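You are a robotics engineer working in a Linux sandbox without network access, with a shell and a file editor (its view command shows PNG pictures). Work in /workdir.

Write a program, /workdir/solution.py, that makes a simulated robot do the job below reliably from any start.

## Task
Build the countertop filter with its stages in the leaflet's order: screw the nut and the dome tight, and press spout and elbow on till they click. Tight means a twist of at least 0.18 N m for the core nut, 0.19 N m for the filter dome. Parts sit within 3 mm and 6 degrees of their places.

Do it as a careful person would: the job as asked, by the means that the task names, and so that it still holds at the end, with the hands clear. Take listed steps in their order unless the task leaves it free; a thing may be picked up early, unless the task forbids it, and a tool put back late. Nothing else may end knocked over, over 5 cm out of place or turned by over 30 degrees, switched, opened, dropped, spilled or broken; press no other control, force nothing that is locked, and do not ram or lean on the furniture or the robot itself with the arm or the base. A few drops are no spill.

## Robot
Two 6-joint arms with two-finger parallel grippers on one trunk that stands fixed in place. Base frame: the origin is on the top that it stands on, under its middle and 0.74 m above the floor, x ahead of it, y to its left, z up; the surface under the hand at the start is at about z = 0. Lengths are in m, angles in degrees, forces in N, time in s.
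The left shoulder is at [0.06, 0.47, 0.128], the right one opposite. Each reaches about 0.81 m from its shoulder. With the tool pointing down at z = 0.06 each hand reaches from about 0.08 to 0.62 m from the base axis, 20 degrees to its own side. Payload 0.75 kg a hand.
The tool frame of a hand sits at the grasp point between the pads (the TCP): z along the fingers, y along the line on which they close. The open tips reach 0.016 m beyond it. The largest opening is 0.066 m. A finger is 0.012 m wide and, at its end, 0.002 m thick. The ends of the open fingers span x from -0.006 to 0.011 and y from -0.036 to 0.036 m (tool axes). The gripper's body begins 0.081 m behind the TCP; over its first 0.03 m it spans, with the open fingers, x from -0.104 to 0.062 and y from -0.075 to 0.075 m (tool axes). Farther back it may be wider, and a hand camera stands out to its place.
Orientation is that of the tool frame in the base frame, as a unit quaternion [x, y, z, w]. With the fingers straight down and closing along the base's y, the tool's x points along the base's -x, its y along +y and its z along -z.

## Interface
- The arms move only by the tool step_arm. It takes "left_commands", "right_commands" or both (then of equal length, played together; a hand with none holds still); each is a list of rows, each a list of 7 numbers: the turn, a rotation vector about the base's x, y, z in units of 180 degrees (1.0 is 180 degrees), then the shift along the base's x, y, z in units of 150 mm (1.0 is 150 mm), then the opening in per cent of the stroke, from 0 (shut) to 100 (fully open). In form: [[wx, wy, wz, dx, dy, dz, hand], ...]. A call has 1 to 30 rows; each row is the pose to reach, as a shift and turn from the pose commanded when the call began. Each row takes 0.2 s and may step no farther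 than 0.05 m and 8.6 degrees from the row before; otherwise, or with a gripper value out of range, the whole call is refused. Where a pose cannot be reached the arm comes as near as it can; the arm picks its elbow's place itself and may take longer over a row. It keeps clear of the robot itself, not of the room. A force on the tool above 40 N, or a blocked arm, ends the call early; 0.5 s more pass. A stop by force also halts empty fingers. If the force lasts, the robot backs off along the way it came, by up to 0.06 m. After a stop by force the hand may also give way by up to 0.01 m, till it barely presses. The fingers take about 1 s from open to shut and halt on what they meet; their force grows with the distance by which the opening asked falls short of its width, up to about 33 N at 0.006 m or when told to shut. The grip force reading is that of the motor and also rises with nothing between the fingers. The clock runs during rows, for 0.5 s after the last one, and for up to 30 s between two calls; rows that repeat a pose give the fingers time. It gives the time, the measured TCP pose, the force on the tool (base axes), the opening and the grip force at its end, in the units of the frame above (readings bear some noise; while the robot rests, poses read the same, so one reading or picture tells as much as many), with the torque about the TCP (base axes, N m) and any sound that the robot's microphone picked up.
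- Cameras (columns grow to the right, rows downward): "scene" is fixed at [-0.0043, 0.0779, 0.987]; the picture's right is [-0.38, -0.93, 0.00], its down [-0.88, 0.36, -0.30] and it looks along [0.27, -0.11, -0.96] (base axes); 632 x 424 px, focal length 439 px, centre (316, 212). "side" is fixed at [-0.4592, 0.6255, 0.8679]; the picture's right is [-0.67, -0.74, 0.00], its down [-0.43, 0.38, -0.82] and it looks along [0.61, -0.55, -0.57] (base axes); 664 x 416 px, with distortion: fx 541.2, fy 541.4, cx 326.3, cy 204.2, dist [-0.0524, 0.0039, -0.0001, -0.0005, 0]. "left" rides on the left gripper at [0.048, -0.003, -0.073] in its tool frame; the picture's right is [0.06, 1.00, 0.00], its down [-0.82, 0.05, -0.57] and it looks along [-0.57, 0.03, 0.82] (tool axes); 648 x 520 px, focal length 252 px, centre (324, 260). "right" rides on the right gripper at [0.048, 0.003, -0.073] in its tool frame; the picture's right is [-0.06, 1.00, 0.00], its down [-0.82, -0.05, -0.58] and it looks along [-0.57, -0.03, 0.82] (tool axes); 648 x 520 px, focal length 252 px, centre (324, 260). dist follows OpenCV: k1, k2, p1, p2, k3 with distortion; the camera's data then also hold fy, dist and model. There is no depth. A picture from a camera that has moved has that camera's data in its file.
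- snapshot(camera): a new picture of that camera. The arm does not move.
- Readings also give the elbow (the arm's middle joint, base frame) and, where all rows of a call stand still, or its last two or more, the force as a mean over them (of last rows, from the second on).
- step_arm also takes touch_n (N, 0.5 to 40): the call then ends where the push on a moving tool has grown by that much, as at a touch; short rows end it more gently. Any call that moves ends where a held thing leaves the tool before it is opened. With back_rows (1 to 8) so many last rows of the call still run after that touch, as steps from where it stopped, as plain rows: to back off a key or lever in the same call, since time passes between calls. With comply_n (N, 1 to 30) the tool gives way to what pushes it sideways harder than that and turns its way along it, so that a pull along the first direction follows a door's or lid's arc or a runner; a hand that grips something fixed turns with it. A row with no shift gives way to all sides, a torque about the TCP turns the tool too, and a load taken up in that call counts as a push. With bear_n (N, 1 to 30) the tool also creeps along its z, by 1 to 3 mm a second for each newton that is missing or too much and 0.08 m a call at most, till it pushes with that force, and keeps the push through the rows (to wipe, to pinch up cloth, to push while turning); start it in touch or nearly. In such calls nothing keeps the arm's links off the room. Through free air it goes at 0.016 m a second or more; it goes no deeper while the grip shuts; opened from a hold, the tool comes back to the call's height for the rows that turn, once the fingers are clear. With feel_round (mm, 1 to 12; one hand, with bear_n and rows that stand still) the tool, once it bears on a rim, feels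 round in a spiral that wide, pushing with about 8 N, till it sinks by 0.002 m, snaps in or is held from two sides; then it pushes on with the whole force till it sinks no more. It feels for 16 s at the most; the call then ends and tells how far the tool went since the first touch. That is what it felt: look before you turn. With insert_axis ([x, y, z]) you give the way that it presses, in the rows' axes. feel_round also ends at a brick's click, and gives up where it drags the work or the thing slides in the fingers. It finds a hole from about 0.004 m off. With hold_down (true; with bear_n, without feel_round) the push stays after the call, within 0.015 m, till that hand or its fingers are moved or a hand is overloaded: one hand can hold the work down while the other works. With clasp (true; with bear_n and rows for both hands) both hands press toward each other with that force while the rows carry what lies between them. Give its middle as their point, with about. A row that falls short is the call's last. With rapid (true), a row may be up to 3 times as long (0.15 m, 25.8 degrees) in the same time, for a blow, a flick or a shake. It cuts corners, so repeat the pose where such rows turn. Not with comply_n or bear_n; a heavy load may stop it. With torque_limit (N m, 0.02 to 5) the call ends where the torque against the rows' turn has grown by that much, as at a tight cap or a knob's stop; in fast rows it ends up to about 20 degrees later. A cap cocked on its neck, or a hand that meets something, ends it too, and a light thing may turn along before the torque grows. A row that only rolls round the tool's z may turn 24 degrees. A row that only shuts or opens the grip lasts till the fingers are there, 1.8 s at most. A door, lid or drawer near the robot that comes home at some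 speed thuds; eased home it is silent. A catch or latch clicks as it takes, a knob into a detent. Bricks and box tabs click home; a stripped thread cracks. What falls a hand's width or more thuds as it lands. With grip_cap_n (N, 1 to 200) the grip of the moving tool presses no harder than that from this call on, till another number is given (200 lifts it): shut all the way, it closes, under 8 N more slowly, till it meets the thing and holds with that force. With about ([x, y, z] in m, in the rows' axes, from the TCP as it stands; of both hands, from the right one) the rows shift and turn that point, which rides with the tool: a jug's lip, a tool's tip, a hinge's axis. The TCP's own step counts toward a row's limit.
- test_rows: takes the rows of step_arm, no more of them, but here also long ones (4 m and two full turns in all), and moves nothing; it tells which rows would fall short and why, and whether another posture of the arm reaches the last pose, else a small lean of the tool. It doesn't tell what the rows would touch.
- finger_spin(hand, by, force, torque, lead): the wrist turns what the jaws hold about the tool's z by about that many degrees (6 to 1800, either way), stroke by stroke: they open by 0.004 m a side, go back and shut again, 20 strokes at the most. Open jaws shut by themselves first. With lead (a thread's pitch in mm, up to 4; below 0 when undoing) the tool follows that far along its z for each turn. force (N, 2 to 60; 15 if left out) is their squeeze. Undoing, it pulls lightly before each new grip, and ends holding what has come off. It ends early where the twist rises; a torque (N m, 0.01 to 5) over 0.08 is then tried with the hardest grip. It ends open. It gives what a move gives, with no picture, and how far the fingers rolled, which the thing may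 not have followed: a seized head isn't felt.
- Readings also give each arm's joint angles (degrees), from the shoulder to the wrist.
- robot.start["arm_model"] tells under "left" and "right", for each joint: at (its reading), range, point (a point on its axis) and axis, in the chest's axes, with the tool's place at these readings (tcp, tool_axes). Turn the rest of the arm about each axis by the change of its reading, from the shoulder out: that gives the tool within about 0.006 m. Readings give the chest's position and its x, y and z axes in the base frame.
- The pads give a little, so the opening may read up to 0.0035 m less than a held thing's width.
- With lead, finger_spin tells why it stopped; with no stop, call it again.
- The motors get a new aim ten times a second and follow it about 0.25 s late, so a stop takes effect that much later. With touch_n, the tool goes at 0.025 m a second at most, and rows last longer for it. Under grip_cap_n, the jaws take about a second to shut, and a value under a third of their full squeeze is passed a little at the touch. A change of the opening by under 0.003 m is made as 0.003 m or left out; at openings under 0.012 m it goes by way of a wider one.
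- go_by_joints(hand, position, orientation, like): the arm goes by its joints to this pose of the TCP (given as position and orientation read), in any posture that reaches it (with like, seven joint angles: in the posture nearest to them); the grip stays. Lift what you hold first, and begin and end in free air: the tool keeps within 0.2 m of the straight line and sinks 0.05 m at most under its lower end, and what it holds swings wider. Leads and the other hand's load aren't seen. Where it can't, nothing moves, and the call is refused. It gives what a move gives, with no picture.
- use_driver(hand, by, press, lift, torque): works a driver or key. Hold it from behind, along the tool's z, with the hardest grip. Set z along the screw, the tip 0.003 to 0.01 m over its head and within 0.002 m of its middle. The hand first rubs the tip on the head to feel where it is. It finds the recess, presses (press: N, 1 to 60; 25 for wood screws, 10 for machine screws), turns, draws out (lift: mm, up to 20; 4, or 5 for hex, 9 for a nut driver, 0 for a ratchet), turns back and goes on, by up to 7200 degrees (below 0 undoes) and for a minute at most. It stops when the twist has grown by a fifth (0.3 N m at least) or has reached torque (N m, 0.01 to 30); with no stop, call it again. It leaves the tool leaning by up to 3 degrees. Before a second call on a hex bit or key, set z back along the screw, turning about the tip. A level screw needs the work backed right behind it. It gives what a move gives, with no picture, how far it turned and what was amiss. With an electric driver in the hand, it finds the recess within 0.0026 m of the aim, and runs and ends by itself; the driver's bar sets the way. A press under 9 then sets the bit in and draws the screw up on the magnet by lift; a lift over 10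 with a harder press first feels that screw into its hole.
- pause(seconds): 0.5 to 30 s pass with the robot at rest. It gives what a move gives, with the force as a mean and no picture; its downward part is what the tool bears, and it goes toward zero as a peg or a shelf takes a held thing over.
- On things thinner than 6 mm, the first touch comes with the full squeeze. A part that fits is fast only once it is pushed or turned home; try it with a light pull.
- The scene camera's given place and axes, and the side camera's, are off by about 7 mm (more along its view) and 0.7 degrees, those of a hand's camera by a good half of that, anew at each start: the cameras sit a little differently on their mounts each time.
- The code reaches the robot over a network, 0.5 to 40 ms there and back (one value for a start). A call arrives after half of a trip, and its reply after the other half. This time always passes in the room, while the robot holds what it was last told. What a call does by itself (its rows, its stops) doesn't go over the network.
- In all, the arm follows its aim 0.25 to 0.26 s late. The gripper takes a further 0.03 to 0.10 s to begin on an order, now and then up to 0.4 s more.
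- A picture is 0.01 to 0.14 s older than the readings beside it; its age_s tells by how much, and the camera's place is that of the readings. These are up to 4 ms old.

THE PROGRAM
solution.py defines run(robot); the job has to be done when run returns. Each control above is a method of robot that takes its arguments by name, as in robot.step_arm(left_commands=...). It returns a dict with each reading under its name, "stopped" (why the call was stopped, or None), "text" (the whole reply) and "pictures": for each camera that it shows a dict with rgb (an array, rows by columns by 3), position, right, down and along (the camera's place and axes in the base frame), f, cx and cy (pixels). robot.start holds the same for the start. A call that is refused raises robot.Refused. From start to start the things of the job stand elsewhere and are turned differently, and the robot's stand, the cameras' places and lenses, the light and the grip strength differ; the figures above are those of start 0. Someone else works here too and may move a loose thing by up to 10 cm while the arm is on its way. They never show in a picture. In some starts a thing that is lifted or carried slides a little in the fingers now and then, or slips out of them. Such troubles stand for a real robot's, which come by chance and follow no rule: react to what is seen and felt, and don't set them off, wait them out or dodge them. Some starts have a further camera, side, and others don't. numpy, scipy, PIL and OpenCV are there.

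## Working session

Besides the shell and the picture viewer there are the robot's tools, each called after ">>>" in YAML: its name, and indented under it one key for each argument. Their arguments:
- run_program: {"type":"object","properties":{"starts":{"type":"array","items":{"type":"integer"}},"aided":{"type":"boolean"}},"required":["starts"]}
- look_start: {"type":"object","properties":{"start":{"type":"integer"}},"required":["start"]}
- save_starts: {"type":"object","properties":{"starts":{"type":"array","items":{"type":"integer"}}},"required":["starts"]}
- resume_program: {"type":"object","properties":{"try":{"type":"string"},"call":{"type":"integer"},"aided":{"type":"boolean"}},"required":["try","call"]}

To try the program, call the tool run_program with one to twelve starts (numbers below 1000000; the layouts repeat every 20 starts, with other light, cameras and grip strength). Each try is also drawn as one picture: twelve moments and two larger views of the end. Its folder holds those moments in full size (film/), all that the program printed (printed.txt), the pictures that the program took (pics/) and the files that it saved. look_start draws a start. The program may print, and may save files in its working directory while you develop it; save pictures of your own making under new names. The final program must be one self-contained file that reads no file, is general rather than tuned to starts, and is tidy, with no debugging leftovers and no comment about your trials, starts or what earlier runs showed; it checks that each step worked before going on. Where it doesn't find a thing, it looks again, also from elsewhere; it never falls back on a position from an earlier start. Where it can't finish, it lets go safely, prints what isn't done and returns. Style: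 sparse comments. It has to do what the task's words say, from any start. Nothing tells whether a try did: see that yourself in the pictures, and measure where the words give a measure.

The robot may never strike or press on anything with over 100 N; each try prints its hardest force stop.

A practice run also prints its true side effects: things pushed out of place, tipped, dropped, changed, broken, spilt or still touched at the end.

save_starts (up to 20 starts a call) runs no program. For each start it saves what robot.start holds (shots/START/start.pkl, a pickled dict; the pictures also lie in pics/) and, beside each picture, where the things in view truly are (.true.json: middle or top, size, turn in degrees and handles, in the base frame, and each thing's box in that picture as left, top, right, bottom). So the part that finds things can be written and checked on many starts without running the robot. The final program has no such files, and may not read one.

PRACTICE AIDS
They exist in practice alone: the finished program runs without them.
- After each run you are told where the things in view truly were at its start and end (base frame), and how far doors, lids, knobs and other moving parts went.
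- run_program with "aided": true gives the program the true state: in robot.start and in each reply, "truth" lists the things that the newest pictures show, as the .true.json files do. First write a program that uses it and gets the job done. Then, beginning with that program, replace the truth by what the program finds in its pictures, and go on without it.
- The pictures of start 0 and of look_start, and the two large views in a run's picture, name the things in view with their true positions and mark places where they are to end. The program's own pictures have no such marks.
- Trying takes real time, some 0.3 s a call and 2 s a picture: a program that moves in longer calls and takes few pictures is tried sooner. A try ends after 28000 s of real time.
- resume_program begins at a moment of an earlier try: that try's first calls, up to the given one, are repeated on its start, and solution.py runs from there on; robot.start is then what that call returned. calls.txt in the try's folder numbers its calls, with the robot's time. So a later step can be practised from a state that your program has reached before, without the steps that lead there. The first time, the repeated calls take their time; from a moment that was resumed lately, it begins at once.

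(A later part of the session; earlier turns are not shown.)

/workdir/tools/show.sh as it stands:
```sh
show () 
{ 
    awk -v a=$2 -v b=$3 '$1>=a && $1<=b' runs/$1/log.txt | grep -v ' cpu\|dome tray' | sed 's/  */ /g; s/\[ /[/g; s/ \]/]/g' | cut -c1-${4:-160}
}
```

>>> run_program:
  starts: [53,235,241,227,240,231,202,244,208,217,218,236]

```text
start 53: the program ran to its end; ended at 1200 s after 760 calls; force stops 0; side effects: none; picture: runs/045_start53/film.png
truly, at the start (base frame, m): filter base middle [0.358, -0.058, 0.082], turned 40.0 degrees; core seal middle [0.293, 0.183, 0.014], turned 96.0 degrees; sediment stage middle [0.349, 0.124, 0.014], turned 96.0 degrees; alloy stage middle [0.247, 0.244, 0.014], turned 96.0 degrees; carbon stage middle [0.412, 0.195, 0.014], turned 96.0 degrees; mineral stage middle [0.259, 0.115, 0.014], turned 96.0 degrees; stone stage middle [0.336, 0.253, 0.014], turned 96.0 degrees; pressure plate middle [0.241, -0.237, 0.016], turned 92.0 degrees; core nut middle [0.243, -0.302, 0.011], turned -88.0 degrees; filter dome middle [0.396, -0.246, 0.086], turned -88.0 degrees; spout middle [0.373, -0.357, 0.075], turned -87.0 degrees; inlet elbow middle [0.281, -0.366, 0.021], turned -88.0 degrees; stage tray middle [0.338, 0.188, 0.007], turned -84.0 degrees; dome tray middle [0.328, -0.298, 0.016], turned -88.0 degrees; countertop filter leaflet middle [0.595, -0.055, 0.133], turned -90.0 degrees; red tea towel middle [0.336, 0.425, 0.022], its own corners [[0.377, 0.407, 0.001], [0.431, 0.338, 0.044], [0.276, 0.401, 0.001], [0.337, 0.542, 0.001]], 21% lying open
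truly, at the end (base frame, m): filter base middle [0.357, -0.059, 0.082], turned 40.0 degrees; core seal middle [0.358, -0.058, 0.04], turned -169.0 degrees; sediment stage middle [0.358, -0.059, 0.052], turned -154.0 degrees; alloy stage middle [0.357, -0.058, 0.072], turned -154.0 degrees; carbon stage middle [0.357, -0.058, 0.092], turned -45.0 degrees; mineral stage middle [0.357, -0.058, 0.112], turned -124.0 degrees; stone stage middle [0.357, -0.059, 0.132], turned -159.0 degrees; pressure plate middle [0.358, -0.059, 0.146], turned 93.0 degrees; core nut middle [0.357, -0.059, 0.157], turned -88.0 degrees; filter dome middle [0.357, -0.059, 0.106], turned -20.0 degrees; spout middle [0.434, -0.054, 0.102], turned 38.0 degrees; inlet elbow middle [0.29, -0.089, 0.047], turned 39.0 degrees; red tea towel middle [0.336, 0.425, 0.022], its own corners [[0.377, 0.407, 0.001], [0.431, 0.338, 0.044], [0.276, 0.401, 0.001], [0.337, 0.542, 0.001]], 21% lying open; dome tray middle [0.328, -0.297, 0.016], turned -87.0 degrees; stage tray middle [0.337, 0.188, 0.007], turned -84.0 degrees

start 235: the program ran to its end; ended at 1250 s after 804 calls; force stops 0; side effects: none; picture: runs/045_start235/film.png
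truly, at the start (base frame, m): filter base middle [0.291, -0.082, 0.082], turned 159.0 degrees; core seal middle [0.292, 0.173, 0.014], turned 94.0 degrees; sediment stage middle [0.347, 0.112, 0.014], turned 94.0 degrees; alloy stage middle [0.248, 0.235, 0.014], turned 94.0 degrees; carbon stage middle [0.412, 0.182, 0.014], turned 94.0 degrees; mineral stage middle [0.257, 0.106, 0.014], turned 94.0 degrees; stone stage middle [0.338, 0.242, 0.014], turned 94.0 degrees; pressure plate middle [0.215, -0.242, 0.016], turned 90.0 degrees; core nut middle [0.215, -0.307, 0.011], turned -90.0 degrees; filter dome middle [0.37, -0.257, 0.086], turned -90.0 degrees; spout middle [0.342, -0.367, 0.075], turned -90.0 degrees; inlet elbow middle [0.25, -0.373, 0.021], turned -90.0 degrees; stage tray middle [0.337, 0.176, 0.007], turned -86.0 degrees; countertop filter leaflet middle [0.595, -0.055, 0.133], turned -90.0 degrees; dome tray middle [0.3, -0.307, 0.016], turned -90.0 degrees; red tea towel middle [0.336, 0.425, 0.022], its own corners [[0.376, 0.407, 0.001], [0.431, 0.338, 0.044], [0.276, 0.401, 0.001], [0.336, 0.542, 0.001]], 21% lying open
truly, at the end (base frame, m): filter base middle [0.291, -0.082, 0.082], turned 159.0 degrees; core seal middle [0.291, -0.082, 0.04], turned -20.0 degrees; sediment stage middle [0.291, -0.082, 0.052], turned -26.0 degrees; alloy stage middle [0.292, -0.083, 0.072], turned -37.0 degrees; carbon stage middle [0.291, -0.082, 0.092], turned -47.0 degrees; mineral stage middle [0.291, -0.082, 0.112], turned -51.0 degrees; stone stage middle [0.291, -0.083, 0.132], turned -57.0 degrees; pressure plate middle [0.291, -0.082, 0.146], turned 100.0 degrees; core nut middle [0.291, -0.082, 0.157], turned -93.0 degrees; filter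 dome middle [0.291, -0.082, 0.106], turned -2.0 degrees; spout middle [0.249, -0.017, 0.102], turned 160.0 degrees; inlet elbow middle [0.35, -0.127, 0.047], turned 158.0 degrees; red tea towel middle [0.336, 0.425, 0.022], its own corners [[0.376, 0.407, 0.001], [0.431, 0.338, 0.044], [0.276, 0.401, 0.001], [0.336, 0.542, 0.001]], 21% lying open; dome tray middle [0.299, -0.307, 0.016], turned -90.0 degrees; stage tray middle [0.337, 0.177, 0.007], turned -86.0 degrees

start 241: the program ran to its end; ended at 688 s after 400 calls; force stops 0; side effects: none; picture: runs/045_start241/film.png
truly, at the start (base frame, m): filter base middle [0.337, -0.115, 0.082], turned -154.0 degrees; core seal middle [0.285, 0.145, 0.014], turned 90.0 degrees; sediment stage middle [0.335, 0.08, 0.014], turned 90.0 degrees; alloy stage middle [0.245, 0.21, 0.014], turned 90.0 degrees; carbon stage middle [0.405, 0.145, 0.014], turned 90.0 degrees; mineral stage middle [0.245, 0.08, 0.014], turned 90.0 degrees; stone stage middle [0.335, 0.21, 0.014], turned 90.0 degrees; pressure plate middle [0.23, -0.3, 0.016], turned 95.0 degrees; core nut middle [0.236, -0.365, 0.011], turned -85.0 degrees; filter dome middle [0.385, -0.3, 0.086], turned -85.0 degrees; spout middle [0.368, -0.413, 0.075], turned -84.0 degrees; inlet elbow middle [0.277, -0.427, 0.021], turned -85.0 degrees; stage tray middle [0.33, 0.145, 0.007], turned -90.0 degrees; dome tray middle [0.32, -0.357, 0.016], turned -85.0 degrees; countertop filter leaflet middle [0.587, -0.102, 0.133], turned -91.0 degrees; red tea towel middle [0.336, 0.375, 0.022], its own corners [[0.376, 0.357, 0.001], [0.431, 0.288, 0.044], [0.276, 0.351, 0.001], [0.336, 0.492, 0.001]], 21% lying open
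truly, at the end (base frame, m): filter base middle [0.336, -0.115, 0.082], turned -154.0 degrees; core seal middle [0.337, -0.115, 0.04], turned -170.0 degrees; sediment stage middle [0.336, -0.115, 0.052], turned -179.0 degrees; alloy stage middle [0.337, -0.115, 0.072], turned -170.0 degrees; carbon stage middle [0.337, -0.115, 0.092], turned -38.0 degrees; mineral stage middle [0.337, -0.115, 0.112], turned -146.0 degrees; stone stage middle [0.336, -0.115, 0.132], turned -57.0 degrees; pressure plate middle [0.336, -0.115, 0.146], turned 96.0 degrees; core nut middle [0.235, -0.365, 0.011], turned -84.0 degrees; filter dome middle [0.385, -0.3, 0.086], turned -85.0 degrees; spout middle [0.367, -0.413, 0.075], turned -84.0 degrees; inlet elbow middle [0.276, -0.427, 0.021], turned -85.0 degrees; red tea towel middle [0.336, 0.375, 0.022], its own corners [[0.376, 0.357, 0.001], [0.431, 0.288, 0.044], [0.276, 0.351, 0.001], [0.336, 0.492, 0.001]], 21% lying open; dome tray middle [0.32, -0.357, 0.016], turned -85.0 degrees; stage tray middle [0.33, 0.145, 0.007], turned -90.0 degrees
Not done: core nut, filter dome, spout, inlet elbow (the core nut is not where it was).

start 227: the program ran to its end; ended at 1769 s after 1209 calls; force stops 1, the hardest at 40 N; side effects: none; picture: runs/045_start227/film.png
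truly, at the start (base frame, m): filter base middle [0.221, -0.039, 0.082], turned -111.0 degrees; core seal middle [0.285, 0.195, 0.014], turned 90.0 degrees; sediment stage middle [0.335, 0.13, 0.014], turned 90.0 degrees; alloy stage middle [0.245, 0.26, 0.014], turned 90.0 degrees; carbon stage middle [0.405, 0.195, 0.014], turned 90.0 degrees; mineral stage middle [0.245, 0.13, 0.014], turned 90.0 degrees; stone stage middle [0.335, 0.26, 0.014], turned 90.0 degrees; pressure plate middle [0.22, -0.253, 0.016], turned 91.0 degrees; core nut middle [0.221, -0.318, 0.011], turned -89.0 degrees; filter dome middle [0.375, -0.266, 0.086], turned -89.0 degrees; spout middle [0.348, -0.377, 0.075], turned -89.0 degrees; inlet elbow middle [0.256, -0.383, 0.021], turned -89.0 degrees; stage tray middle [0.33, 0.195, 0.007], turned -90.0 degrees; countertop filter leaflet middle [0.581, -0.103, 0.133], turned -91.0 degrees; red tea towel middle [0.336, 0.425, 0.022], its own corners [[0.376, 0.407, 0.001], [0.431, 0.338, 0.044], [0.276, 0.401, 0.001], [0.336, 0.542, 0.001]], 21% lying open; dome tray middle [0.306, -0.317, 0.016], turned -89.0 degrees
truly, at the end (base frame, m): filter base middle [0.218, -0.04, 0.082], turned -108.0 degrees; core seal middle [0.218, -0.04, 0.04], turned -17.0 degrees; sediment stage middle [0.218, -0.04, 0.052], turned -18.0 degrees; alloy stage middle [0.218, -0.039, 0.072], turned -28.0 degrees; carbon stage middle [0.218, -0.039, 0.092], turned -68.0 degrees; mineral stage middle [0.218, -0.04, 0.112], turned -38.0 degrees; stone stage middle [0.218, -0.04, 0.132], turned -67.0 degrees; pressure plate middle [0.218, -0.039, 0.146], turned 115.0 degrees; core nut middle [0.218, -0.04, 0.157], turned -62.0 degrees; filter dome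 middle [0.218, -0.04, 0.106], turned -63.0 degrees; spout middle [0.155, -0.085, 0.102], turned -106.0 degrees; inlet elbow middle [0.259, 0.021, 0.047], turned -107.0 degrees; red tea towel middle [0.336, 0.425, 0.022], its own corners [[0.376, 0.407, 0.001], [0.431, 0.338, 0.044], [0.276, 0.401, 0.001], [0.336, 0.542, 0.001]], 21% lying open; dome tray middle [0.304, -0.317, 0.016], turned -90.0 degrees; stage tray middle [0.33, 0.195, 0.007], turned -90.0 degrees

start 240: the program ran to its end; ended at 1185 s after 751 calls; force stops 0; side effects: none; picture: runs/045_start240/film.png
truly, at the start (base frame, m): filter base middle [0.24, -0.061, 0.082], turned 132.0 degrees; core seal middle [0.297, 0.189, 0.014], turned 87.0 degrees; sediment stage middle [0.344, 0.121, 0.014], turned 87.0 degrees; alloy stage middle [0.261, 0.256, 0.014], turned 87.0 degrees; carbon stage middle [0.417, 0.182, 0.014], turned 87.0 degrees; mineral stage middle [0.254, 0.126, 0.014], turned 87.0 degrees; stone stage middle [0.351, 0.251, 0.014], turned 87.0 degrees; pressure plate middle [0.216, -0.244, 0.016], turned 93.0 degrees; core nut middle [0.219, -0.309, 0.011], turned -87.0 degrees; filter dome middle [0.371, -0.25, 0.086], turned -87.0 degrees; spout middle [0.349, -0.362, 0.075], turned -87.0 degrees; inlet elbow middle [0.258, -0.373, 0.021], turned -87.0 degrees; stage tray middle [0.342, 0.186, 0.007], turned -93.0 degrees; countertop filter leaflet middle [0.595, -0.055, 0.133], turned -90.0 degrees; dome tray middle [0.304, -0.304, 0.016], turned -87.0 degrees; red tea towel middle [0.336, 0.425, 0.022], its own corners [[0.376, 0.407, 0.001], [0.431, 0.338, 0.044], [0.276, 0.401, 0.001], [0.336, 0.542, 0.001]], 21% lying open
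truly, at the end (base frame, m): filter base middle [0.238, -0.062, 0.082], turned 134.0 degrees; core seal middle [0.238, -0.061, 0.04], turned -32.0 degrees; sediment stage middle [0.239, -0.061, 0.052], turned -51.0 degrees; alloy stage middle [0.239, -0.062, 0.072], turned -53.0 degrees; carbon stage middle [0.238, -0.062, 0.092], turned -63.0 degrees; mineral stage middle [0.238, -0.062, 0.112], turned -44.0 degrees; stone stage middle [0.238, -0.062, 0.132], turned -72.0 degrees; pressure plate middle [0.238, -0.061, 0.146], turned 106.0 degrees; core nut middle [0.238, -0.062, 0.157], turned -90.0 degrees; filter dome middle [0.238, -0.062, 0.106], turned 3.0 degrees; spout middle [0.229, 0.015, 0.102], turned 134.0 degrees; inlet elbow middle [0.273, -0.127, 0.047], turned 133.0 degrees; red tea towel middle [0.336, 0.425, 0.022], its own corners [[0.376, 0.407, 0.001], [0.431, 0.338, 0.044], [0.276, 0.401, 0.001], [0.336, 0.542, 0.001]], 21% lying open; dome tray middle [0.302, -0.304, 0.016], turned -87.0 degrees; stage tray middle [0.342, 0.186, 0.007], turned -93.0 degrees

start 231: the program ran to its end; ended at 1233 s after 795 calls; force stops 0; side effects: none; picture: runs/045_start231/film.png
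truly, at the start (base frame, m): filter base middle [0.312, -0.046, 0.082], turned 148.0 degrees; core seal middle [0.285, 0.195, 0.014], turned 90.0 degrees; sediment stage middle [0.335, 0.13, 0.014], turned 90.0 degrees; alloy stage middle [0.245, 0.26, 0.014], turned 90.0 degrees; carbon stage middle [0.405, 0.195, 0.014], turned 90.0 degrees; mineral stage middle [0.245, 0.13, 0.014], turned 90.0 degrees; stone stage middle [0.335, 0.26, 0.014], turned 90.0 degrees; pressure plate middle [0.213, -0.239, 0.016], turned 95.0 degrees; core nut middle [0.219, -0.303, 0.011], turned -85.0 degrees; filter dome middle [0.369, -0.24, 0.086], turned -85.0 degrees; spout middle [0.351, -0.352, 0.075], turned -85.0 degrees; inlet elbow middle [0.26, -0.366, 0.021], turned -85.0 degrees; stage tray middle [0.33, 0.195, 0.007], turned -90.0 degrees; dome tray middle [0.304, -0.296, 0.016], turned -85.0 degrees; countertop filter leaflet middle [0.583, -0.032, 0.133], turned -88.0 degrees; red tea towel middle [0.336, 0.425, 0.022], its own corners [[0.376, 0.407, 0.001], [0.431, 0.338, 0.044], [0.276, 0.401, 0.001], [0.336, 0.542, 0.001]], 21% lying open
truly, at the end (base frame, m): filter base middle [0.304, -0.043, 0.082], turned 149.0 degrees; core seal middle [0.304, -0.044, 0.04], turned 171.0 degrees; sediment stage middle [0.303, -0.043, 0.052], turned -180.0 degrees; alloy stage middle [0.304, -0.043, 0.072], turned 173.0 degrees; carbon stage middle [0.304, -0.043, 0.092], turned -66.0 degrees; mineral stage middle [0.304, -0.044, 0.112], turned -138.0 degrees; stone stage middle [0.304, -0.043, 0.132], turned -159.0 degrees; pressure plate middle [0.304, -0.043, 0.146], turned 98.0 degrees; core nut middle [0.304, -0.043, 0.157], turned -86.0 degrees; filter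 dome middle [0.304, -0.043, 0.106], turned -9.0 degrees; spout middle [0.274, 0.027, 0.102], turned 149.0 degrees; inlet elbow middle [0.354, -0.097, 0.047], turned 148.0 degrees; red tea towel middle [0.336, 0.425, 0.022], its own corners [[0.376, 0.407, 0.001], [0.431, 0.338, 0.044], [0.276, 0.401, 0.001], [0.336, 0.542, 0.001]], 21% lying open; dome tray middle [0.304, -0.296, 0.016], turned -85.0 degrees; stage tray middle [0.329, 0.195, 0.007], turned -90.0 degrees

start 202: the program ran to its end; ended at 1163 s after 745 calls; force stops 0; side effects: none; picture: runs/045_start202/film.png
truly, at the start (base frame, m): filter base middle [0.182, -0.033, 0.082], turned -22.0 degrees; core seal middle [0.235, 0.245, 0.014], turned 90.0 degrees; sediment stage middle [0.285, 0.18, 0.014], turned 90.0 degrees; alloy stage middle [0.195, 0.31, 0.014], turned 90.0 degrees; carbon stage middle [0.355, 0.245, 0.014], turned 90.0 degrees; mineral stage middle [0.195, 0.18, 0.014], turned 90.0 degrees; stone stage middle [0.285, 0.31, 0.014], turned 90.0 degrees; pressure plate middle [0.195, -0.19, 0.016], turned 90.0 degrees; core nut middle [0.195, -0.255, 0.011], turned -90.0 degrees; filter dome middle [0.35, -0.205, 0.086], turned -90.0 degrees; spout middle [0.322, -0.315, 0.075], turned -90.0 degrees; inlet elbow middle [0.23, -0.321, 0.021], turned -90.0 degrees; countertop filter leaflet middle [0.546, 0.043, 0.133], turned -90.0 degrees; stage tray middle [0.28, 0.245, 0.007], turned -90.0 degrees; dome tray middle [0.28, -0.255, 0.016], turned -90.0 degrees; red tea towel middle [0.286, 0.475, 0.022], its own corners [[0.327, 0.457, 0.001], [0.381, 0.388, 0.044], [0.226, 0.451, 0.001], [0.287, 0.592, 0.001]], 21% lying open
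truly, at the end (base frame, m): filter base middle [0.176, -0.029, 0.082], turned -21.0 degrees; core seal middle [0.176, -0.029, 0.04], turned -130.0 degrees; sediment stage middle [0.176, -0.029, 0.052], turned -39.0 degrees; alloy stage middle [0.176, -0.029, 0.072], turned -24.0 degrees; carbon stage middle [0.176, -0.029, 0.092], turned -60.0 degrees; mineral stage middle [0.176, -0.029, 0.112], turned -34.0 degrees; stone stage middle [0.176, -0.029, 0.132], turned -67.0 degrees; pressure plate middle [0.176, -0.029, 0.146], turned 95.0 degrees; core nut middle [0.176, -0.029, 0.157], turned -92.0 degrees; filter dome middle [0.176, -0.029, 0.106], turned -41.0 degrees; spout middle [0.217, -0.094, 0.102], turned -22.0 degrees; inlet elbow middle [0.117, 0.016, 0.047], turned -25.0 degrees; red tea towel middle [0.286, 0.475, 0.022], its own corners [[0.327, 0.457, 0.001], [0.381, 0.388, 0.044], [0.226, 0.451, 0.001], [0.287, 0.592, 0.001]], 21% lying open; stage tray middle [0.28, 0.245, 0.007], turned -90.0 degrees; dome tray middle [0.279, -0.256, 0.016], turned -90.0 degrees

start 244: the program ran to its end; ended at 1204 s after 784 calls; force stops 0; side effects: none; picture: runs/045_start244/film.png
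truly, at the start (base frame, m): filter base middle [0.355, -0.042, 0.082], turned 96.0 degrees; core seal middle [0.298, 0.195, 0.014], turned 89.0 degrees; sediment stage middle [0.347, 0.13, 0.014], turned 89.0 degrees; alloy stage middle [0.259, 0.261, 0.014], turned 89.0 degrees; carbon stage middle [0.418, 0.194, 0.014], turned 89.0 degrees; mineral stage middle [0.257, 0.131, 0.014], turned 89.0 degrees; stone stage middle [0.349, 0.26, 0.014], turned 89.0 degrees; pressure plate middle [0.236, -0.239, 0.016], turned 83.0 degrees; core nut middle [0.228, -0.304, 0.011], turned -97.0 degrees; filter dome middle [0.388, -0.273, 0.086], turned -97.0 degrees; spout middle [0.347, -0.379, 0.075], turned -97.0 degrees; inlet elbow middle [0.255, -0.374, 0.021], turned -97.0 degrees; stage tray middle [0.343, 0.195, 0.007], turned -91.0 degrees; countertop filter leaflet middle [0.595, -0.055, 0.133], turned -90.0 degrees; dome tray middle [0.312, -0.314, 0.016], turned -97.0 degrees; red tea towel middle [0.336, 0.425, 0.022], its own corners [[0.376, 0.407, 0.001], [0.431, 0.338, 0.044], [0.276, 0.401, 0.001], [0.336, 0.542, 0.001]], 21% lying open
truly, at the end (base frame, m): filter base middle [0.347, -0.043, 0.082], turned 95.0 degrees; core seal middle [0.348, -0.043, 0.04], turned 162.0 degrees; sediment stage middle [0.348, -0.042, 0.052], turned 177.0 degrees; alloy stage middle [0.348, -0.043, 0.072], turned -167.0 degrees; carbon stage middle [0.348, -0.043, 0.092], turned -50.0 degrees; mineral stage middle [0.348, -0.043, 0.112], turned -142.0 degrees; stone stage middle [0.348, -0.043, 0.132], turned -171.0 degrees; pressure plate middle [0.347, -0.043, 0.146], turned 82.0 degrees; core nut middle [0.347, -0.043, 0.157], turned -114.0 degrees; filter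 dome middle [0.347, -0.043, 0.106], turned -7.0 degrees; spout middle [0.388, 0.023, 0.102], turned 96.0 degrees; inlet elbow middle [0.333, -0.115, 0.047], turned 94.0 degrees; red tea towel middle [0.336, 0.425, 0.022], its own corners [[0.376, 0.407, 0.001], [0.431, 0.338, 0.044], [0.276, 0.401, 0.001], [0.336, 0.542, 0.001]], 21% lying open; dome tray middle [0.311, -0.314, 0.016], turned -97.0 degrees; stage tray middle [0.343, 0.195, 0.007], turned -91.0 degrees

start 208: the program ran to its end; ended at 1407 s after 832 calls; force stops 0; side effects: none; picture: runs/045_start208/film.png
truly, at the start (base frame, m): filter base middle [0.226, -0.062, 0.082], turned 5.0 degrees; core seal middle [0.285, 0.195, 0.014], turned 90.0 degrees; sediment stage middle [0.335, 0.13, 0.014], turned 90.0 degrees; alloy stage middle [0.245, 0.26, 0.014], turned 90.0 degrees; carbon stage middle [0.405, 0.195, 0.014], turned 90.0 degrees; mineral stage middle [0.245, 0.13, 0.014], turned 90.0 degrees; stone stage middle [0.335, 0.26, 0.014], turned 90.0 degrees; pressure plate middle [0.232, -0.238, 0.016], turned 87.0 degrees; core nut middle [0.229, -0.303, 0.011], turned -93.0 degrees; filter dome middle [0.386, -0.261, 0.086], turned -93.0 degrees; spout middle [0.353, -0.369, 0.075], turned -92.0 degrees; inlet elbow middle [0.261, -0.371, 0.021], turned -93.0 degrees; stage tray middle [0.33, 0.195, 0.007], turned -90.0 degrees; dome tray middle [0.314, -0.307, 0.016], turned -93.0 degrees; countertop filter leaflet middle [0.595, -0.055, 0.133], turned -90.0 degrees; red tea towel middle [0.336, 0.425, 0.022], its own corners [[0.377, 0.407, 0.001], [0.431, 0.338, 0.044], [0.276, 0.401, 0.001], [0.337, 0.542, 0.001]], 21% lying open
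truly, at the end (base frame, m): filter base middle [0.221, -0.06, 0.082], turned 3.0 degrees; core seal middle [0.221, -0.059, 0.04], turned -81.0 degrees; sediment stage middle [0.221, -0.059, 0.052], turned -29.0 degrees; alloy stage middle [0.221, -0.059, 0.072], turned -41.0 degrees; carbon stage middle [0.221, -0.059, 0.092], turned -59.0 degrees; mineral stage middle [0.221, -0.059, 0.112], turned -85.0 degrees; stone stage middle [0.221, -0.059, 0.132], turned -62.0 degrees; pressure plate middle [0.221, -0.059, 0.146], turned 112.0 degrees; core nut middle [0.221, -0.06, 0.157], turned -76.0 degrees; filter dome middle [0.221, -0.06, 0.106], turned -14.0 degrees; spout middle [0.285, -0.102, 0.102], turned 2.0 degrees; inlet elbow middle [0.149, -0.043, 0.047], turned 1.0 degrees; red tea towel middle [0.336, 0.425, 0.022], its own corners [[0.377, 0.407, 0.001], [0.431, 0.338, 0.044], [0.276, 0.401, 0.001], [0.337, 0.542, 0.001]], 21% lying open; dome tray middle [0.313, -0.308, 0.016], turned -93.0 degrees; stage tray middle [0.33, 0.195, 0.007], turned -90.0 degrees

start 217: the program ran to its end; ended at 1172 s after 755 calls; force stops 0; side effects: none; picture: runs/045_start217/film.png
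truly, at the start (base frame, m): filter base middle [0.339, -0.041, 0.082], turned 165.0 degrees; core seal middle [0.287, 0.175, 0.014], turned 89.0 degrees; sediment stage middle [0.335, 0.109, 0.014], turned 89.0 degrees; alloy stage middle [0.248, 0.241, 0.014], turned 89.0 degrees; carbon stage middle [0.407, 0.172, 0.014], turned 89.0 degrees; mineral stage middle [0.245, 0.111, 0.014], turned 89.0 degrees; stone stage middle [0.338, 0.239, 0.014], turned 89.0 degrees; pressure plate middle [0.245, -0.24, 0.016], turned 90.0 degrees; core nut middle [0.245, -0.305, 0.011], turned -90.0 degrees; filter dome middle [0.4, -0.255, 0.086], turned -90.0 degrees; spout middle [0.372, -0.365, 0.075], turned -90.0 degrees; inlet elbow middle [0.28, -0.371, 0.021], turned -90.0 degrees; stage tray middle [0.332, 0.174, 0.007], turned -91.0 degrees; countertop filter leaflet middle [0.589, 0.012, 0.133], turned -91.0 degrees; dome tray middle [0.33, -0.305, 0.016], turned -90.0 degrees; red tea towel middle [0.336, 0.425, 0.022], its own corners [[0.377, 0.407, 0.001], [0.431, 0.338, 0.044], [0.276, 0.401, 0.001], [0.337, 0.542, 0.001]], 21% lying open
truly, at the end (base frame, m): filter base middle [0.338, -0.043, 0.082], turned 164.0 degrees; sediment stage middle [0.338, -0.043, 0.052], turned 176.0 degrees; alloy stage middle [0.338, -0.043, 0.072], turned -174.0 degrees; carbon stage middle [0.338, -0.043, 0.092], turned -45.0 degrees; mineral stage middle [0.338, -0.043, 0.112], turned -141.0 degrees; stone stage middle [0.338, -0.043, 0.132], turned -164.0 degrees; pressure plate middle [0.338, -0.043, 0.146], turned 100.0 degrees; core nut middle [0.338, -0.043, 0.157], turned -94.0 degrees; filter dome middle [0.338, -0.043, 0.106], turned -15.0 degrees; spout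 middle [0.29, 0.018, 0.102], turned 165.0 degrees; inlet elbow middle [0.401, -0.082, 0.047], turned 163.0 degrees; red tea towel middle [0.336, 0.425, 0.022], its own corners [[0.377, 0.407, 0.001], [0.431, 0.338, 0.044], [0.276, 0.401, 0.001], [0.337, 0.542, 0.001]], 21% lying open; dome tray middle [0.329, -0.306, 0.016], turned -90.0 degrees; stage tray middle [0.331, 0.175, 0.007], turned -92.0 degrees

start 218: the program ran to its end; ended at 1142 s after 718 calls; force stops 0; side effects: none; picture: runs/045_start218/film.png
truly, at the start (base frame, m): filter base middle [0.3, -0.054, 0.082], turned -54.0 degrees; core seal middle [0.285, 0.195, 0.014], turned 90.0 degrees; sediment stage middle [0.335, 0.13, 0.014], turned 90.0 degrees; alloy stage middle [0.245, 0.26, 0.014], turned 90.0 degrees; carbon stage middle [0.405, 0.195, 0.014], turned 90.0 degrees; mineral stage middle [0.245, 0.13, 0.014], turned 90.0 degrees; stone stage middle [0.335, 0.26, 0.014], turned 90.0 degrees; pressure plate middle [0.241, -0.238, 0.016], turned 87.0 degrees; core nut middle [0.237, -0.302, 0.011], turned -93.0 degrees; filter dome middle [0.395, -0.261, 0.086], turned -93.0 degrees; spout middle [0.361, -0.37, 0.075], turned -93.0 degrees; inlet elbow middle [0.269, -0.37, 0.021], turned -93.0 degrees; stage tray middle [0.33, 0.195, 0.007], turned -90.0 degrees; countertop filter leaflet middle [0.595, -0.055, 0.133], turned -90.0 degrees; dome tray middle [0.322, -0.307, 0.016], turned -93.0 degrees; red tea towel middle [0.336, 0.425, 0.022], its own corners [[0.376, 0.407, 0.001], [0.431, 0.338, 0.044], [0.276, 0.401, 0.001], [0.336, 0.542, 0.001]], 21% lying open
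truly, at the end (base frame, m): filter base middle [0.294, -0.055, 0.082], turned -50.0 degrees; core seal middle [0.293, -0.055, 0.04], turned -14.0 degrees; sediment stage middle [0.293, -0.055, 0.052], turned -39.0 degrees; alloy stage middle [0.293, -0.055, 0.072], turned -40.0 degrees; carbon stage middle [0.294, -0.055, 0.092], turned -9.0 degrees; mineral stage middle [0.294, -0.056, 0.112], turned -39.0 degrees; stone stage middle [0.293, -0.055, 0.132], turned -52.0 degrees; pressure plate middle [0.294, -0.055, 0.146], turned 101.0 degrees; core nut middle [0.294, -0.055, 0.157], turned -71.0 degrees; filter dome middle [0.294, -0.055, 0.106], turned -7.0 degrees; spout middle [0.3, -0.132, 0.102], turned -48.0 degrees; inlet elbow middle [0.263, 0.012, 0.047], turned -48.0 degrees; red tea towel middle [0.336, 0.425, 0.022], its own corners [[0.376, 0.407, 0.001], [0.431, 0.338, 0.044], [0.276, 0.401, 0.001], [0.336, 0.542, 0.001]], 21% lying open; dome tray middle [0.322, -0.307, 0.016], turned -93.0 degrees; stage tray middle [0.33, 0.195, 0.007], turned -90.0 degrees

start 236: the program ran to its end; ended at 1178 s after 731 calls; force stops 0; side effects: none; picture: runs/045_start236/film.png
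truly, at the start (base frame, m): filter base middle [0.375, -0.056, 0.082], turned 97.0 degrees; core seal middle [0.287, 0.183, 0.014], turned 90.0 degrees; sediment stage middle [0.338, 0.118, 0.014], turned 90.0 degrees; alloy stage middle [0.247, 0.247, 0.014], turned 90.0 degrees; carbon stage middle [0.407, 0.183, 0.014], turned 90.0 degrees; mineral stage middle [0.248, 0.117, 0.014], turned 90.0 degrees; stone stage middle [0.337, 0.248, 0.014], turned 90.0 degrees; pressure plate middle [0.23, -0.253, 0.016], turned 90.0 degrees; core nut middle [0.229, -0.318, 0.011], turned -90.0 degrees; filter dome middle [0.385, -0.269, 0.086], turned -90.0 degrees; spout middle [0.356, -0.379, 0.075], turned -90.0 degrees; inlet elbow middle [0.264, -0.384, 0.021], turned -90.0 degrees; stage tray middle [0.332, 0.183, 0.007], turned -90.0 degrees; countertop filter leaflet middle [0.59, 0.018, 0.133], turned -89.0 degrees; dome tray middle [0.314, -0.318, 0.016], turned -90.0 degrees; red tea towel middle [0.336, 0.425, 0.022], its own corners [[0.377, 0.407, 0.001], [0.431, 0.338, 0.044], [0.276, 0.401, 0.001], [0.337, 0.542, 0.001]], 21% lying open
truly, at the end (base frame, m): filter base middle [0.369, -0.054, 0.082], turned 95.0 degrees; core seal middle [0.369, -0.053, 0.04], turned -72.0 degrees; sediment stage middle [0.369, -0.054, 0.052], turned -46.0 degrees; alloy stage middle [0.37, -0.054, 0.072], turned -46.0 degrees; carbon stage middle [0.37, -0.054, 0.092], turned -52.0 degrees; mineral stage middle [0.37, -0.054, 0.112], turned -44.0 degrees; stone stage middle [0.369, -0.054, 0.132], turned -61.0 degrees; pressure plate middle [0.369, -0.054, 0.146], turned 93.0 degrees; core nut middle [0.369, -0.054, 0.157], turned -94.0 degrees; filter dome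 middle [0.369, -0.054, 0.106], turned -28.0 degrees; spout middle [0.41, 0.011, 0.102], turned 94.0 degrees; inlet elbow middle [0.355, -0.126, 0.047], turned 94.0 degrees; red tea towel middle [0.336, 0.425, 0.022], its own corners [[0.377, 0.407, 0.001], [0.431, 0.338, 0.044], [0.276, 0.401, 0.001], [0.337, 0.542, 0.001]], 21% lying open; dome tray middle [0.312, -0.316, 0.016], turned -91.0 degrees; stage tray middle [0.333, 0.182, 0.007], turned -90.0 degrees
```

```bash
cd /workdir; grep -c TROUBLE runs/045_*/log.txt; grep TROUBLE runs/045_*/log.txt | cut -c10-150; for d in runs/045_*; do echo $d $(grep -m1 " base \[" $d/log.txt | sed 's/.*\] \[/[/') $(grep " cast " $d/log.txt | sed -n '7p;$p' | sed 's/.*cast//'); done; . tools/show.sh; show 045_start241 300 400 170 | grep -v "lower\|settle" | head -90
```

```text
runs/045_start202/log.txt:0
runs/045_start208/log.txt:3
runs/045_start217/log.txt:1
runs/045_start218/log.txt:0
runs/045_start227/log.txt:4
runs/045_start231/log.txt:1
runs/045_start235/log.txt:1
runs/045_start236/log.txt:0
runs/045_start240/log.txt:1
runs/045_start241/log.txt:7
runs/045_start244/log.txt:0
runs/045_start53/log.txt:1
start208/log.txt:108 170.0 TROUBLE the sediment stage is not where it was
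start208/log.txt:663 1021.9 TROUBLE the spout is not where it was
start208/log.txt:758 1218.5 TROUBLE the base is not where it was
start217/log.txt:145 238.4 TROUBLE the carbon stage is not where it was
start227/log.txt:586 851.5 TROUBLE the filter dome is held up above its seat
start227/log.txt:677 969.4 TROUBLE the filter dome is held up above its seat
start227/log.txt:769 1088.5 TROUBLE the filter dome is held up above its seat
start227/log.txt:915 1286.7 TROUBLE the filter dome is held up above its seat
start231/log.txt:169 251.3 TROUBLE the carbon stage is not where it was
start235/log.txt:731 1112.7 TROUBLE the inlet elbow is not where it was
start240/log.txt:220 335.0 TROUBLE the left arm did not get there: stopped in row 5 (left hand): the held thing left the tool; the commanded 
start241/log.txt:245 363.0 TROUBLE the stone stage is not where it was
start241/log.txt:337 525.5 TROUBLE the core nut is not where it was
start241/log.txt:345 545.7 TROUBLE the core nut is not where it was
start241/log.txt:353 565.7 TROUBLE the core nut is not where it was
start241/log.txt:367 602.4 TROUBLE the core nut is not where it was
start241/log.txt:381 640.7 TROUBLE the core nut is not where it was
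start241/log.txt:395 678.9 TROUBLE the core nut is not where it was
start53/log.txt:474 720.7 TROUBLE the right arm was stopped: stopped in row 4 (right hand): the held thing left the tool; the commanded pose 
runs/045_start202 [-0. 0.01 0.02] [ 0.05 -0.04 -0.03] [-0.04 0.01 -0.04]
runs/045_start208 [ 0.07 -0.09 0. ] [ 0.03 -0.08 -0.04] [-0.01 -0.05 -0.06]
runs/045_start217 [-0.01 -0.01 0.02] [ 0.02 -0.01 0.01] [ 0.04 -0.04 -0.25]
runs/045_start218 [ 0.05 -0.03 0.01] [ 0.02 -0.03 0.08] [0. 0. 0.09]
runs/045_start227 [ 0.03 -0.03 -0.19] [-0. -0.04 -0.05] [ 0.03 -0.02 0.04]
runs/045_start231 [ 0.01 -0. -0.1 ] [-0.02 -0. -0.11] [-0.02 0.03 -0.16]
runs/045_start235 [ 0.02 -0.04 -0.08] [ 0.27 -0.18 -0.15] [ 0.03 -0.04 -0. ]
runs/045_start236 [-0.02 -0. -0. ] [-0.01 0. 0.01] [ 0.01 -0.03 0.02]
runs/045_start240 [-0.02 0. 0.03] [-0.05 0.05 -0.29] [-0.07 0.06 0.04]
runs/045_start241 [-0.04 0.01 -0.38] [-0.02 0. -0.02] [-0.02 0. -0.02]
runs/045_start244 [-0.01 -0.01 -0.09] [-0.07 0.02 -0.14] [-0.06 0.02 -0.03]
runs/045_start53 [ 0.13 -0.09 -0.03] [-0.01 -0.02 0.02] [-0.06 0.01 0.01]
300 469.2 base q 0.68 n 620 c 0.15 [343.6 -106.57 -0.35] tilt [0.16 -0.16] yaw -155.2
300 469.2 calibrated right [-0.01 0.18 0.19 -1.43 1.77 -0.38] [-1.1 0.53 -0.91] [11.47 11.67 0.] -155.03 misfit [4.76 4. 1.78 1.3 0.78 1.28]
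300 469.2 cast [-0.02 0. -0.02]
300 469.2 travel right [314.4 -145.2 189.88] margin 8.3 [33.27 45.02] 3
302 471.9 base q 0.72 n 602 c 0.16 [343.81 -107.03 0.2] tilt [0.05 0.12] yaw -155.0
302 471.9 calibrated right [-0.01 0.17 0.18 -1.42 1.76 -0.39] [-1.1 0.54 -0.71] [11.35 11.48 0.] -155.02 misfit [4.95 3.89 1.6 1.47 0.74 1.38 0.76]
302 471.9 cast [-0.02 0. -0.02]
302 471.9 travel right [241.93 -405.8 273.03] margin 4.0 [43.59 22.35] 14
304 476.7 detour 0.03
304 476.7 travel right [330.89 -444.58 270.99] margin 4.0 [22.35 12.06] 10
306 480.3 spot spout q 0.75 n 164 c 0.72 [400.09 -403.05 4.21] tilt [-1.94 -0.12] yaw -84.7 hook 0.61 lead 0.18 [-84.65 -84.67]
306 480.3 ===== pressure plate
306 480.3 travel right [263.74 -264.19 199.16] margin 4.0 [9.65 71.17] 9
308 485.4 spot inlet elbow q 0.78 n 120 c 0.72 [282.46 -426.6 4.64] tilt [0.12 0.12] yaw -85.4
308 485.4 spot core nut q 0.84 n 86 c 0.80 [241.35 -355.24 5.13] tilt [0.02 0.09] yaw -0.0
308 485.4 spot pressure plate q 1.00 n 68 c 0.91 [235.63 -291.06 10.86] tilt [-0. 0.01] yaw -0.0
308 485.4 plan pressure plate [0 5] 0.00 2.52
308 485.4 travel right [237.24 -289.15 50.36] margin 4.0 [67.52 20.01] 6
310 489.1 pressure plate q 0.93 n 81 c 0.83 [235.23 -290.78 11.64] tilt [0.09 -0.37] yaw 0.0 moved [-0.4 0.29 0.79]
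318 498.6 gripped 39.90 19.00
319 500.0 travel right [330.03 -118.46 196.44] margin 3.2 [35.06 15.] 11
321 503.1 held q 0.91 n 81 c 0.81 [0.23 1.31 -0.11] tilt [0.88 -0.21] yaw 0.4 turned [0.22 0.88 0.37]
321 503.1 base q 0.81 n 210 c 0.25 [344. -106.32 0.13] tilt [0.1 -0.02] yaw -154.8 moved [0.32 0.66 0.12]
321 503.1 misplaced [21.5 177.55 1.5]
323 505.2 held q 0.88 n 81 c 0.81 [0.34 0. -0.42] tilt [-0.04 0.05] yaw 0.5 turned [-0.05 -0.04 0.51]
323 505.2 base q 0.77 n 362 c 0.15 [343.92 -106.5 -0.04] tilt [-0.15 -0.22] yaw -154.9 moved [-0.4 -0.1 -0.17]
323 505.2 misplaced [1.04 170. 0.16]
323 505.2 ===== pressure plate above
335 520.4 base q 0.76 n 373 c 0.21 [343.94 -106.59 0.15] tilt [0.18 0.11] yaw -154.8 moved [0.48 0.56 0.19]
335 520.4 seated q 0.83 n 83 c 0.72 [344.33 -106.8 141.07] tilt [0.19 1.] yaw -154.8 off [0.39 -0.21 -1.09] [-1. 0.19 -0.]
335 520.4 ===== core nut
335 520.4 travel right [228.58 -412.76 190.54] margin 4.0 [31.54 14.04] 16
337 525.5 spot inlet elbow q 0.84 n 89 c 0.36 [281.58 -427.36 3.65] tilt [-0.15 0.16] yaw -86.4
337 525.5 spot core nut q 0.84 n 88 c 0.14 [240.17 -355.99 4.5] tilt [-0.07 -0.14] yaw -0.0
337 525.5 spot core nut q 0.45 n 88 c 0.15 [237.62 -363.75 6.23] tilt [0.08 0.1] yaw -0.0
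337 525.5 spot core nut q 0.83 n 88 c 0.14 [240.17 -356.04 4.57] tilt [-0.07 -0.13] yaw -0.0
337 525.5 spot core nut q 0.22 n 58 c 0.09 [183.99 -437.69 4.05] tilt [-0.01 -0.] yaw -0.0
337 525.5 TROUBLE the core nut is not where it was
341 530.9 travel right [199.9 -460.1 287.9] margin 1.3 [28.04 24.9] 14
343 534.5 base [344.38 -107.86 0.15] -154.91 [0.86, 0.86, 0.86] [-0.04 0.01 -0.38]
343 534.5 filter dome [392. -295.]
343 534.5 inlet elbow [284. -412.]
343 534.5 core nut [242. -358.]
343 534.5 ===== core nut
343 534.5 travel right [228.51 -415.35 189.41] margin 1.6 [24.78 12.62] 14
345 545.7 spot inlet elbow q 0.82 n 92 c 0.31 [281.43 -427.29 4.08] tilt [0.02 -0.06] yaw -86.3
345 545.7 spot core nut q 0.81 n 88 c 0.14 [240.3 -356.04 4.36] tilt [-0.05 -0.12] yaw -0.0
345 545.7 spot core nut q 0.40 n 87 c 0.13 [237.48 -364.79 6.01] tilt [0.07 0.04] yaw -0.0
345 545.7 spot core nut q 0.84 n 88 c 0.14 [240.32 -356.01 4.33] tilt [-0.06 -0.12] yaw -0.0
345 545.7 spot core nut q 0.21 n 48 c 0.10 [185.51 -452.73 3.92] tilt [0.01 -0.] yaw 0.0
345 545.7 TROUBLE the core nut is not where it was
349 551.1 travel right [199.9 -460.1 287.9] margin 0.2 [31.05 24.9] 14
351 554.7 base [344.39 -107.89 0.15] -154.94 [0.86, 0.86, 0.86] [-0.04 0.01 -0.38]
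351 554.7 filter dome [392. -295.]
351 554.7 inlet elbow [284. -412.]
351 554.7 core nut [242. -358.]
351 554.7 ===== core nut
351 554.7 travel right [228.51 -415.35 189.41] margin 2.4 [25.7 12.62] 14
353 565.7 spot inlet elbow q 0.80 n 92 c 0.32 [281.34 -427.13 3.98] tilt [0.03 -0.06] yaw -86.7
353 565.7 spot core nut q 0.92 n 88 c 0.14 [240.24 -355.78 4.34] tilt [-0.02 -0.14] yaw -0.0
353 565.7 spot core nut q 0.40 n 88 c 0.13 [237.44 -364.72 6.1] tilt [0.02 0.14] yaw -0.0
353 565.7 spot core nut q 0.92 n 88 c 0.14 [240.23 -355.83 4.43] tilt [-0.03 -0.12] yaw -0.0
353 565.7 spot core nut q 0.26 n 50 c 0.10 [183.16 -450.48 4.48] tilt [0. 0.01] yaw 0.0
353 565.7 TROUBLE the core nut is not where it was
357 571.3 travel right [199.9 -460.1 287.9] margin 0.0 [30.66 24.9] 14
359 574.9 base [344.42 -107.88 -0.] -154.92 [0.86, 0.86, 0.86] [-0.04 0.01 -0.38]
359 574.9 filter dome [392. -295.]
359 574.9 inlet elbow [284. -412.]
359 574.9 core nut [242. -358.]
359 574.9 travel right [308.15 -154.31 337.75] margin 4.0 [27.13 168.44] 15
361 585.7 base q 0.74 n 574 c 0.16 [344.33 -107.36 0.23] tilt [0.34 0.27] yaw -154.8 moved [-0.09 0.52 0.23]
361 585.7 seated q 0.30 n 88 c 0.04 [343.77 -106.86 151.9] tilt [0. 0.] yaw -154.8 off [-0.56 0.5 1.67] [-0. 0. -0.]
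361 585.7 seek: the core nut is not to be seen on the base
361 585.7 travel right [362.91 -194.82 325.] margin 74.3 [163.42 160.16] 10
363 590.3 base q 0.75 n 631 c 0.16 [344.44 -107.09 0.74] tilt [-0.11 0.51] yaw -155.0 moved [0.11 0.27 0.51]
363 590.3 seated q 0.35 n 88 c 0.04 [344.92 -106.94 150.85] tilt [0. -0.] yaw -155.0 off [0.48 0.15 0.11] [0. 0. -0.]
363 590.3 seek: the core nut is not to be seen on the base
363 590.3 travel right [255.09 -110.22 325.51] margin 74.6 [160.18 111.92] 18
365 596.4 base q 0.72 n 576 c 0.17 [343.03 -107.33 0.94] tilt [0.82 -0.12] yaw -155.0 moved [-1.41 -0.25 0.2]
365 596.4 seated q 0.33 n 88 c 0.03 [342.32 -106.18 148.79] tilt [-0. 0.] yaw -155.0 off [-0.71 1.16 -2.15] [-0. -0. -0.]
365 596.4 seek: the core nut is not to be seen on the base
365 596.4 ===== core nut
365 596.4 travel right [228.51 -415.35 189.41] margin 4.0 [106.59 12.62] 17
367 602.4 spot inlet elbow q 0.62 n 93 c 0.42 [278.38 -429.17 3.35] tilt [0.06 0.08] yaw -94.9
367 602.4 spot core nut q 0.85 n 88 c 0.13 [239.95 -355.93 4.18] tilt [-0. -0.1] yaw -0.0
367 602.4 spot core nut q 0.42 n 88 c 0.12 [237.58 -364.94 6.05] tilt [0.01 0.06] yaw -0.0
367 602.4 spot core nut q 0.85 n 88 c 0.13 [239.95 -355.95 4.19] tilt [-0.01 -0.1] yaw -0.0
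367 602.4 spot core nut q 0.22 n 50 c 0.09 [184.51 -445.1 4.04] tilt [0.01 0.01] yaw -0.0
367 602.4 TROUBLE the core nut is not where it was
371 607.9 travel right [199.9 -460.1 287.9] margin 0.1 [30.77 24.9] 14
```

```bash
cd /workdir; python3 - <<'EOF'
import cv2,numpy as np,glob
a=cv2.imread(glob.glob('runs/045_start241/fits/308_spot_core_nut*')[0]); b=cv2.imread(glob.glob('runs/045_start241/fits/337_spot_inlet*')[0])
cv2.imwrite('v/a.png',cv2.resize(np.hstack([a,b]),None,fx=.6,fy=.6))
EOF
```

```text
(no output)
```

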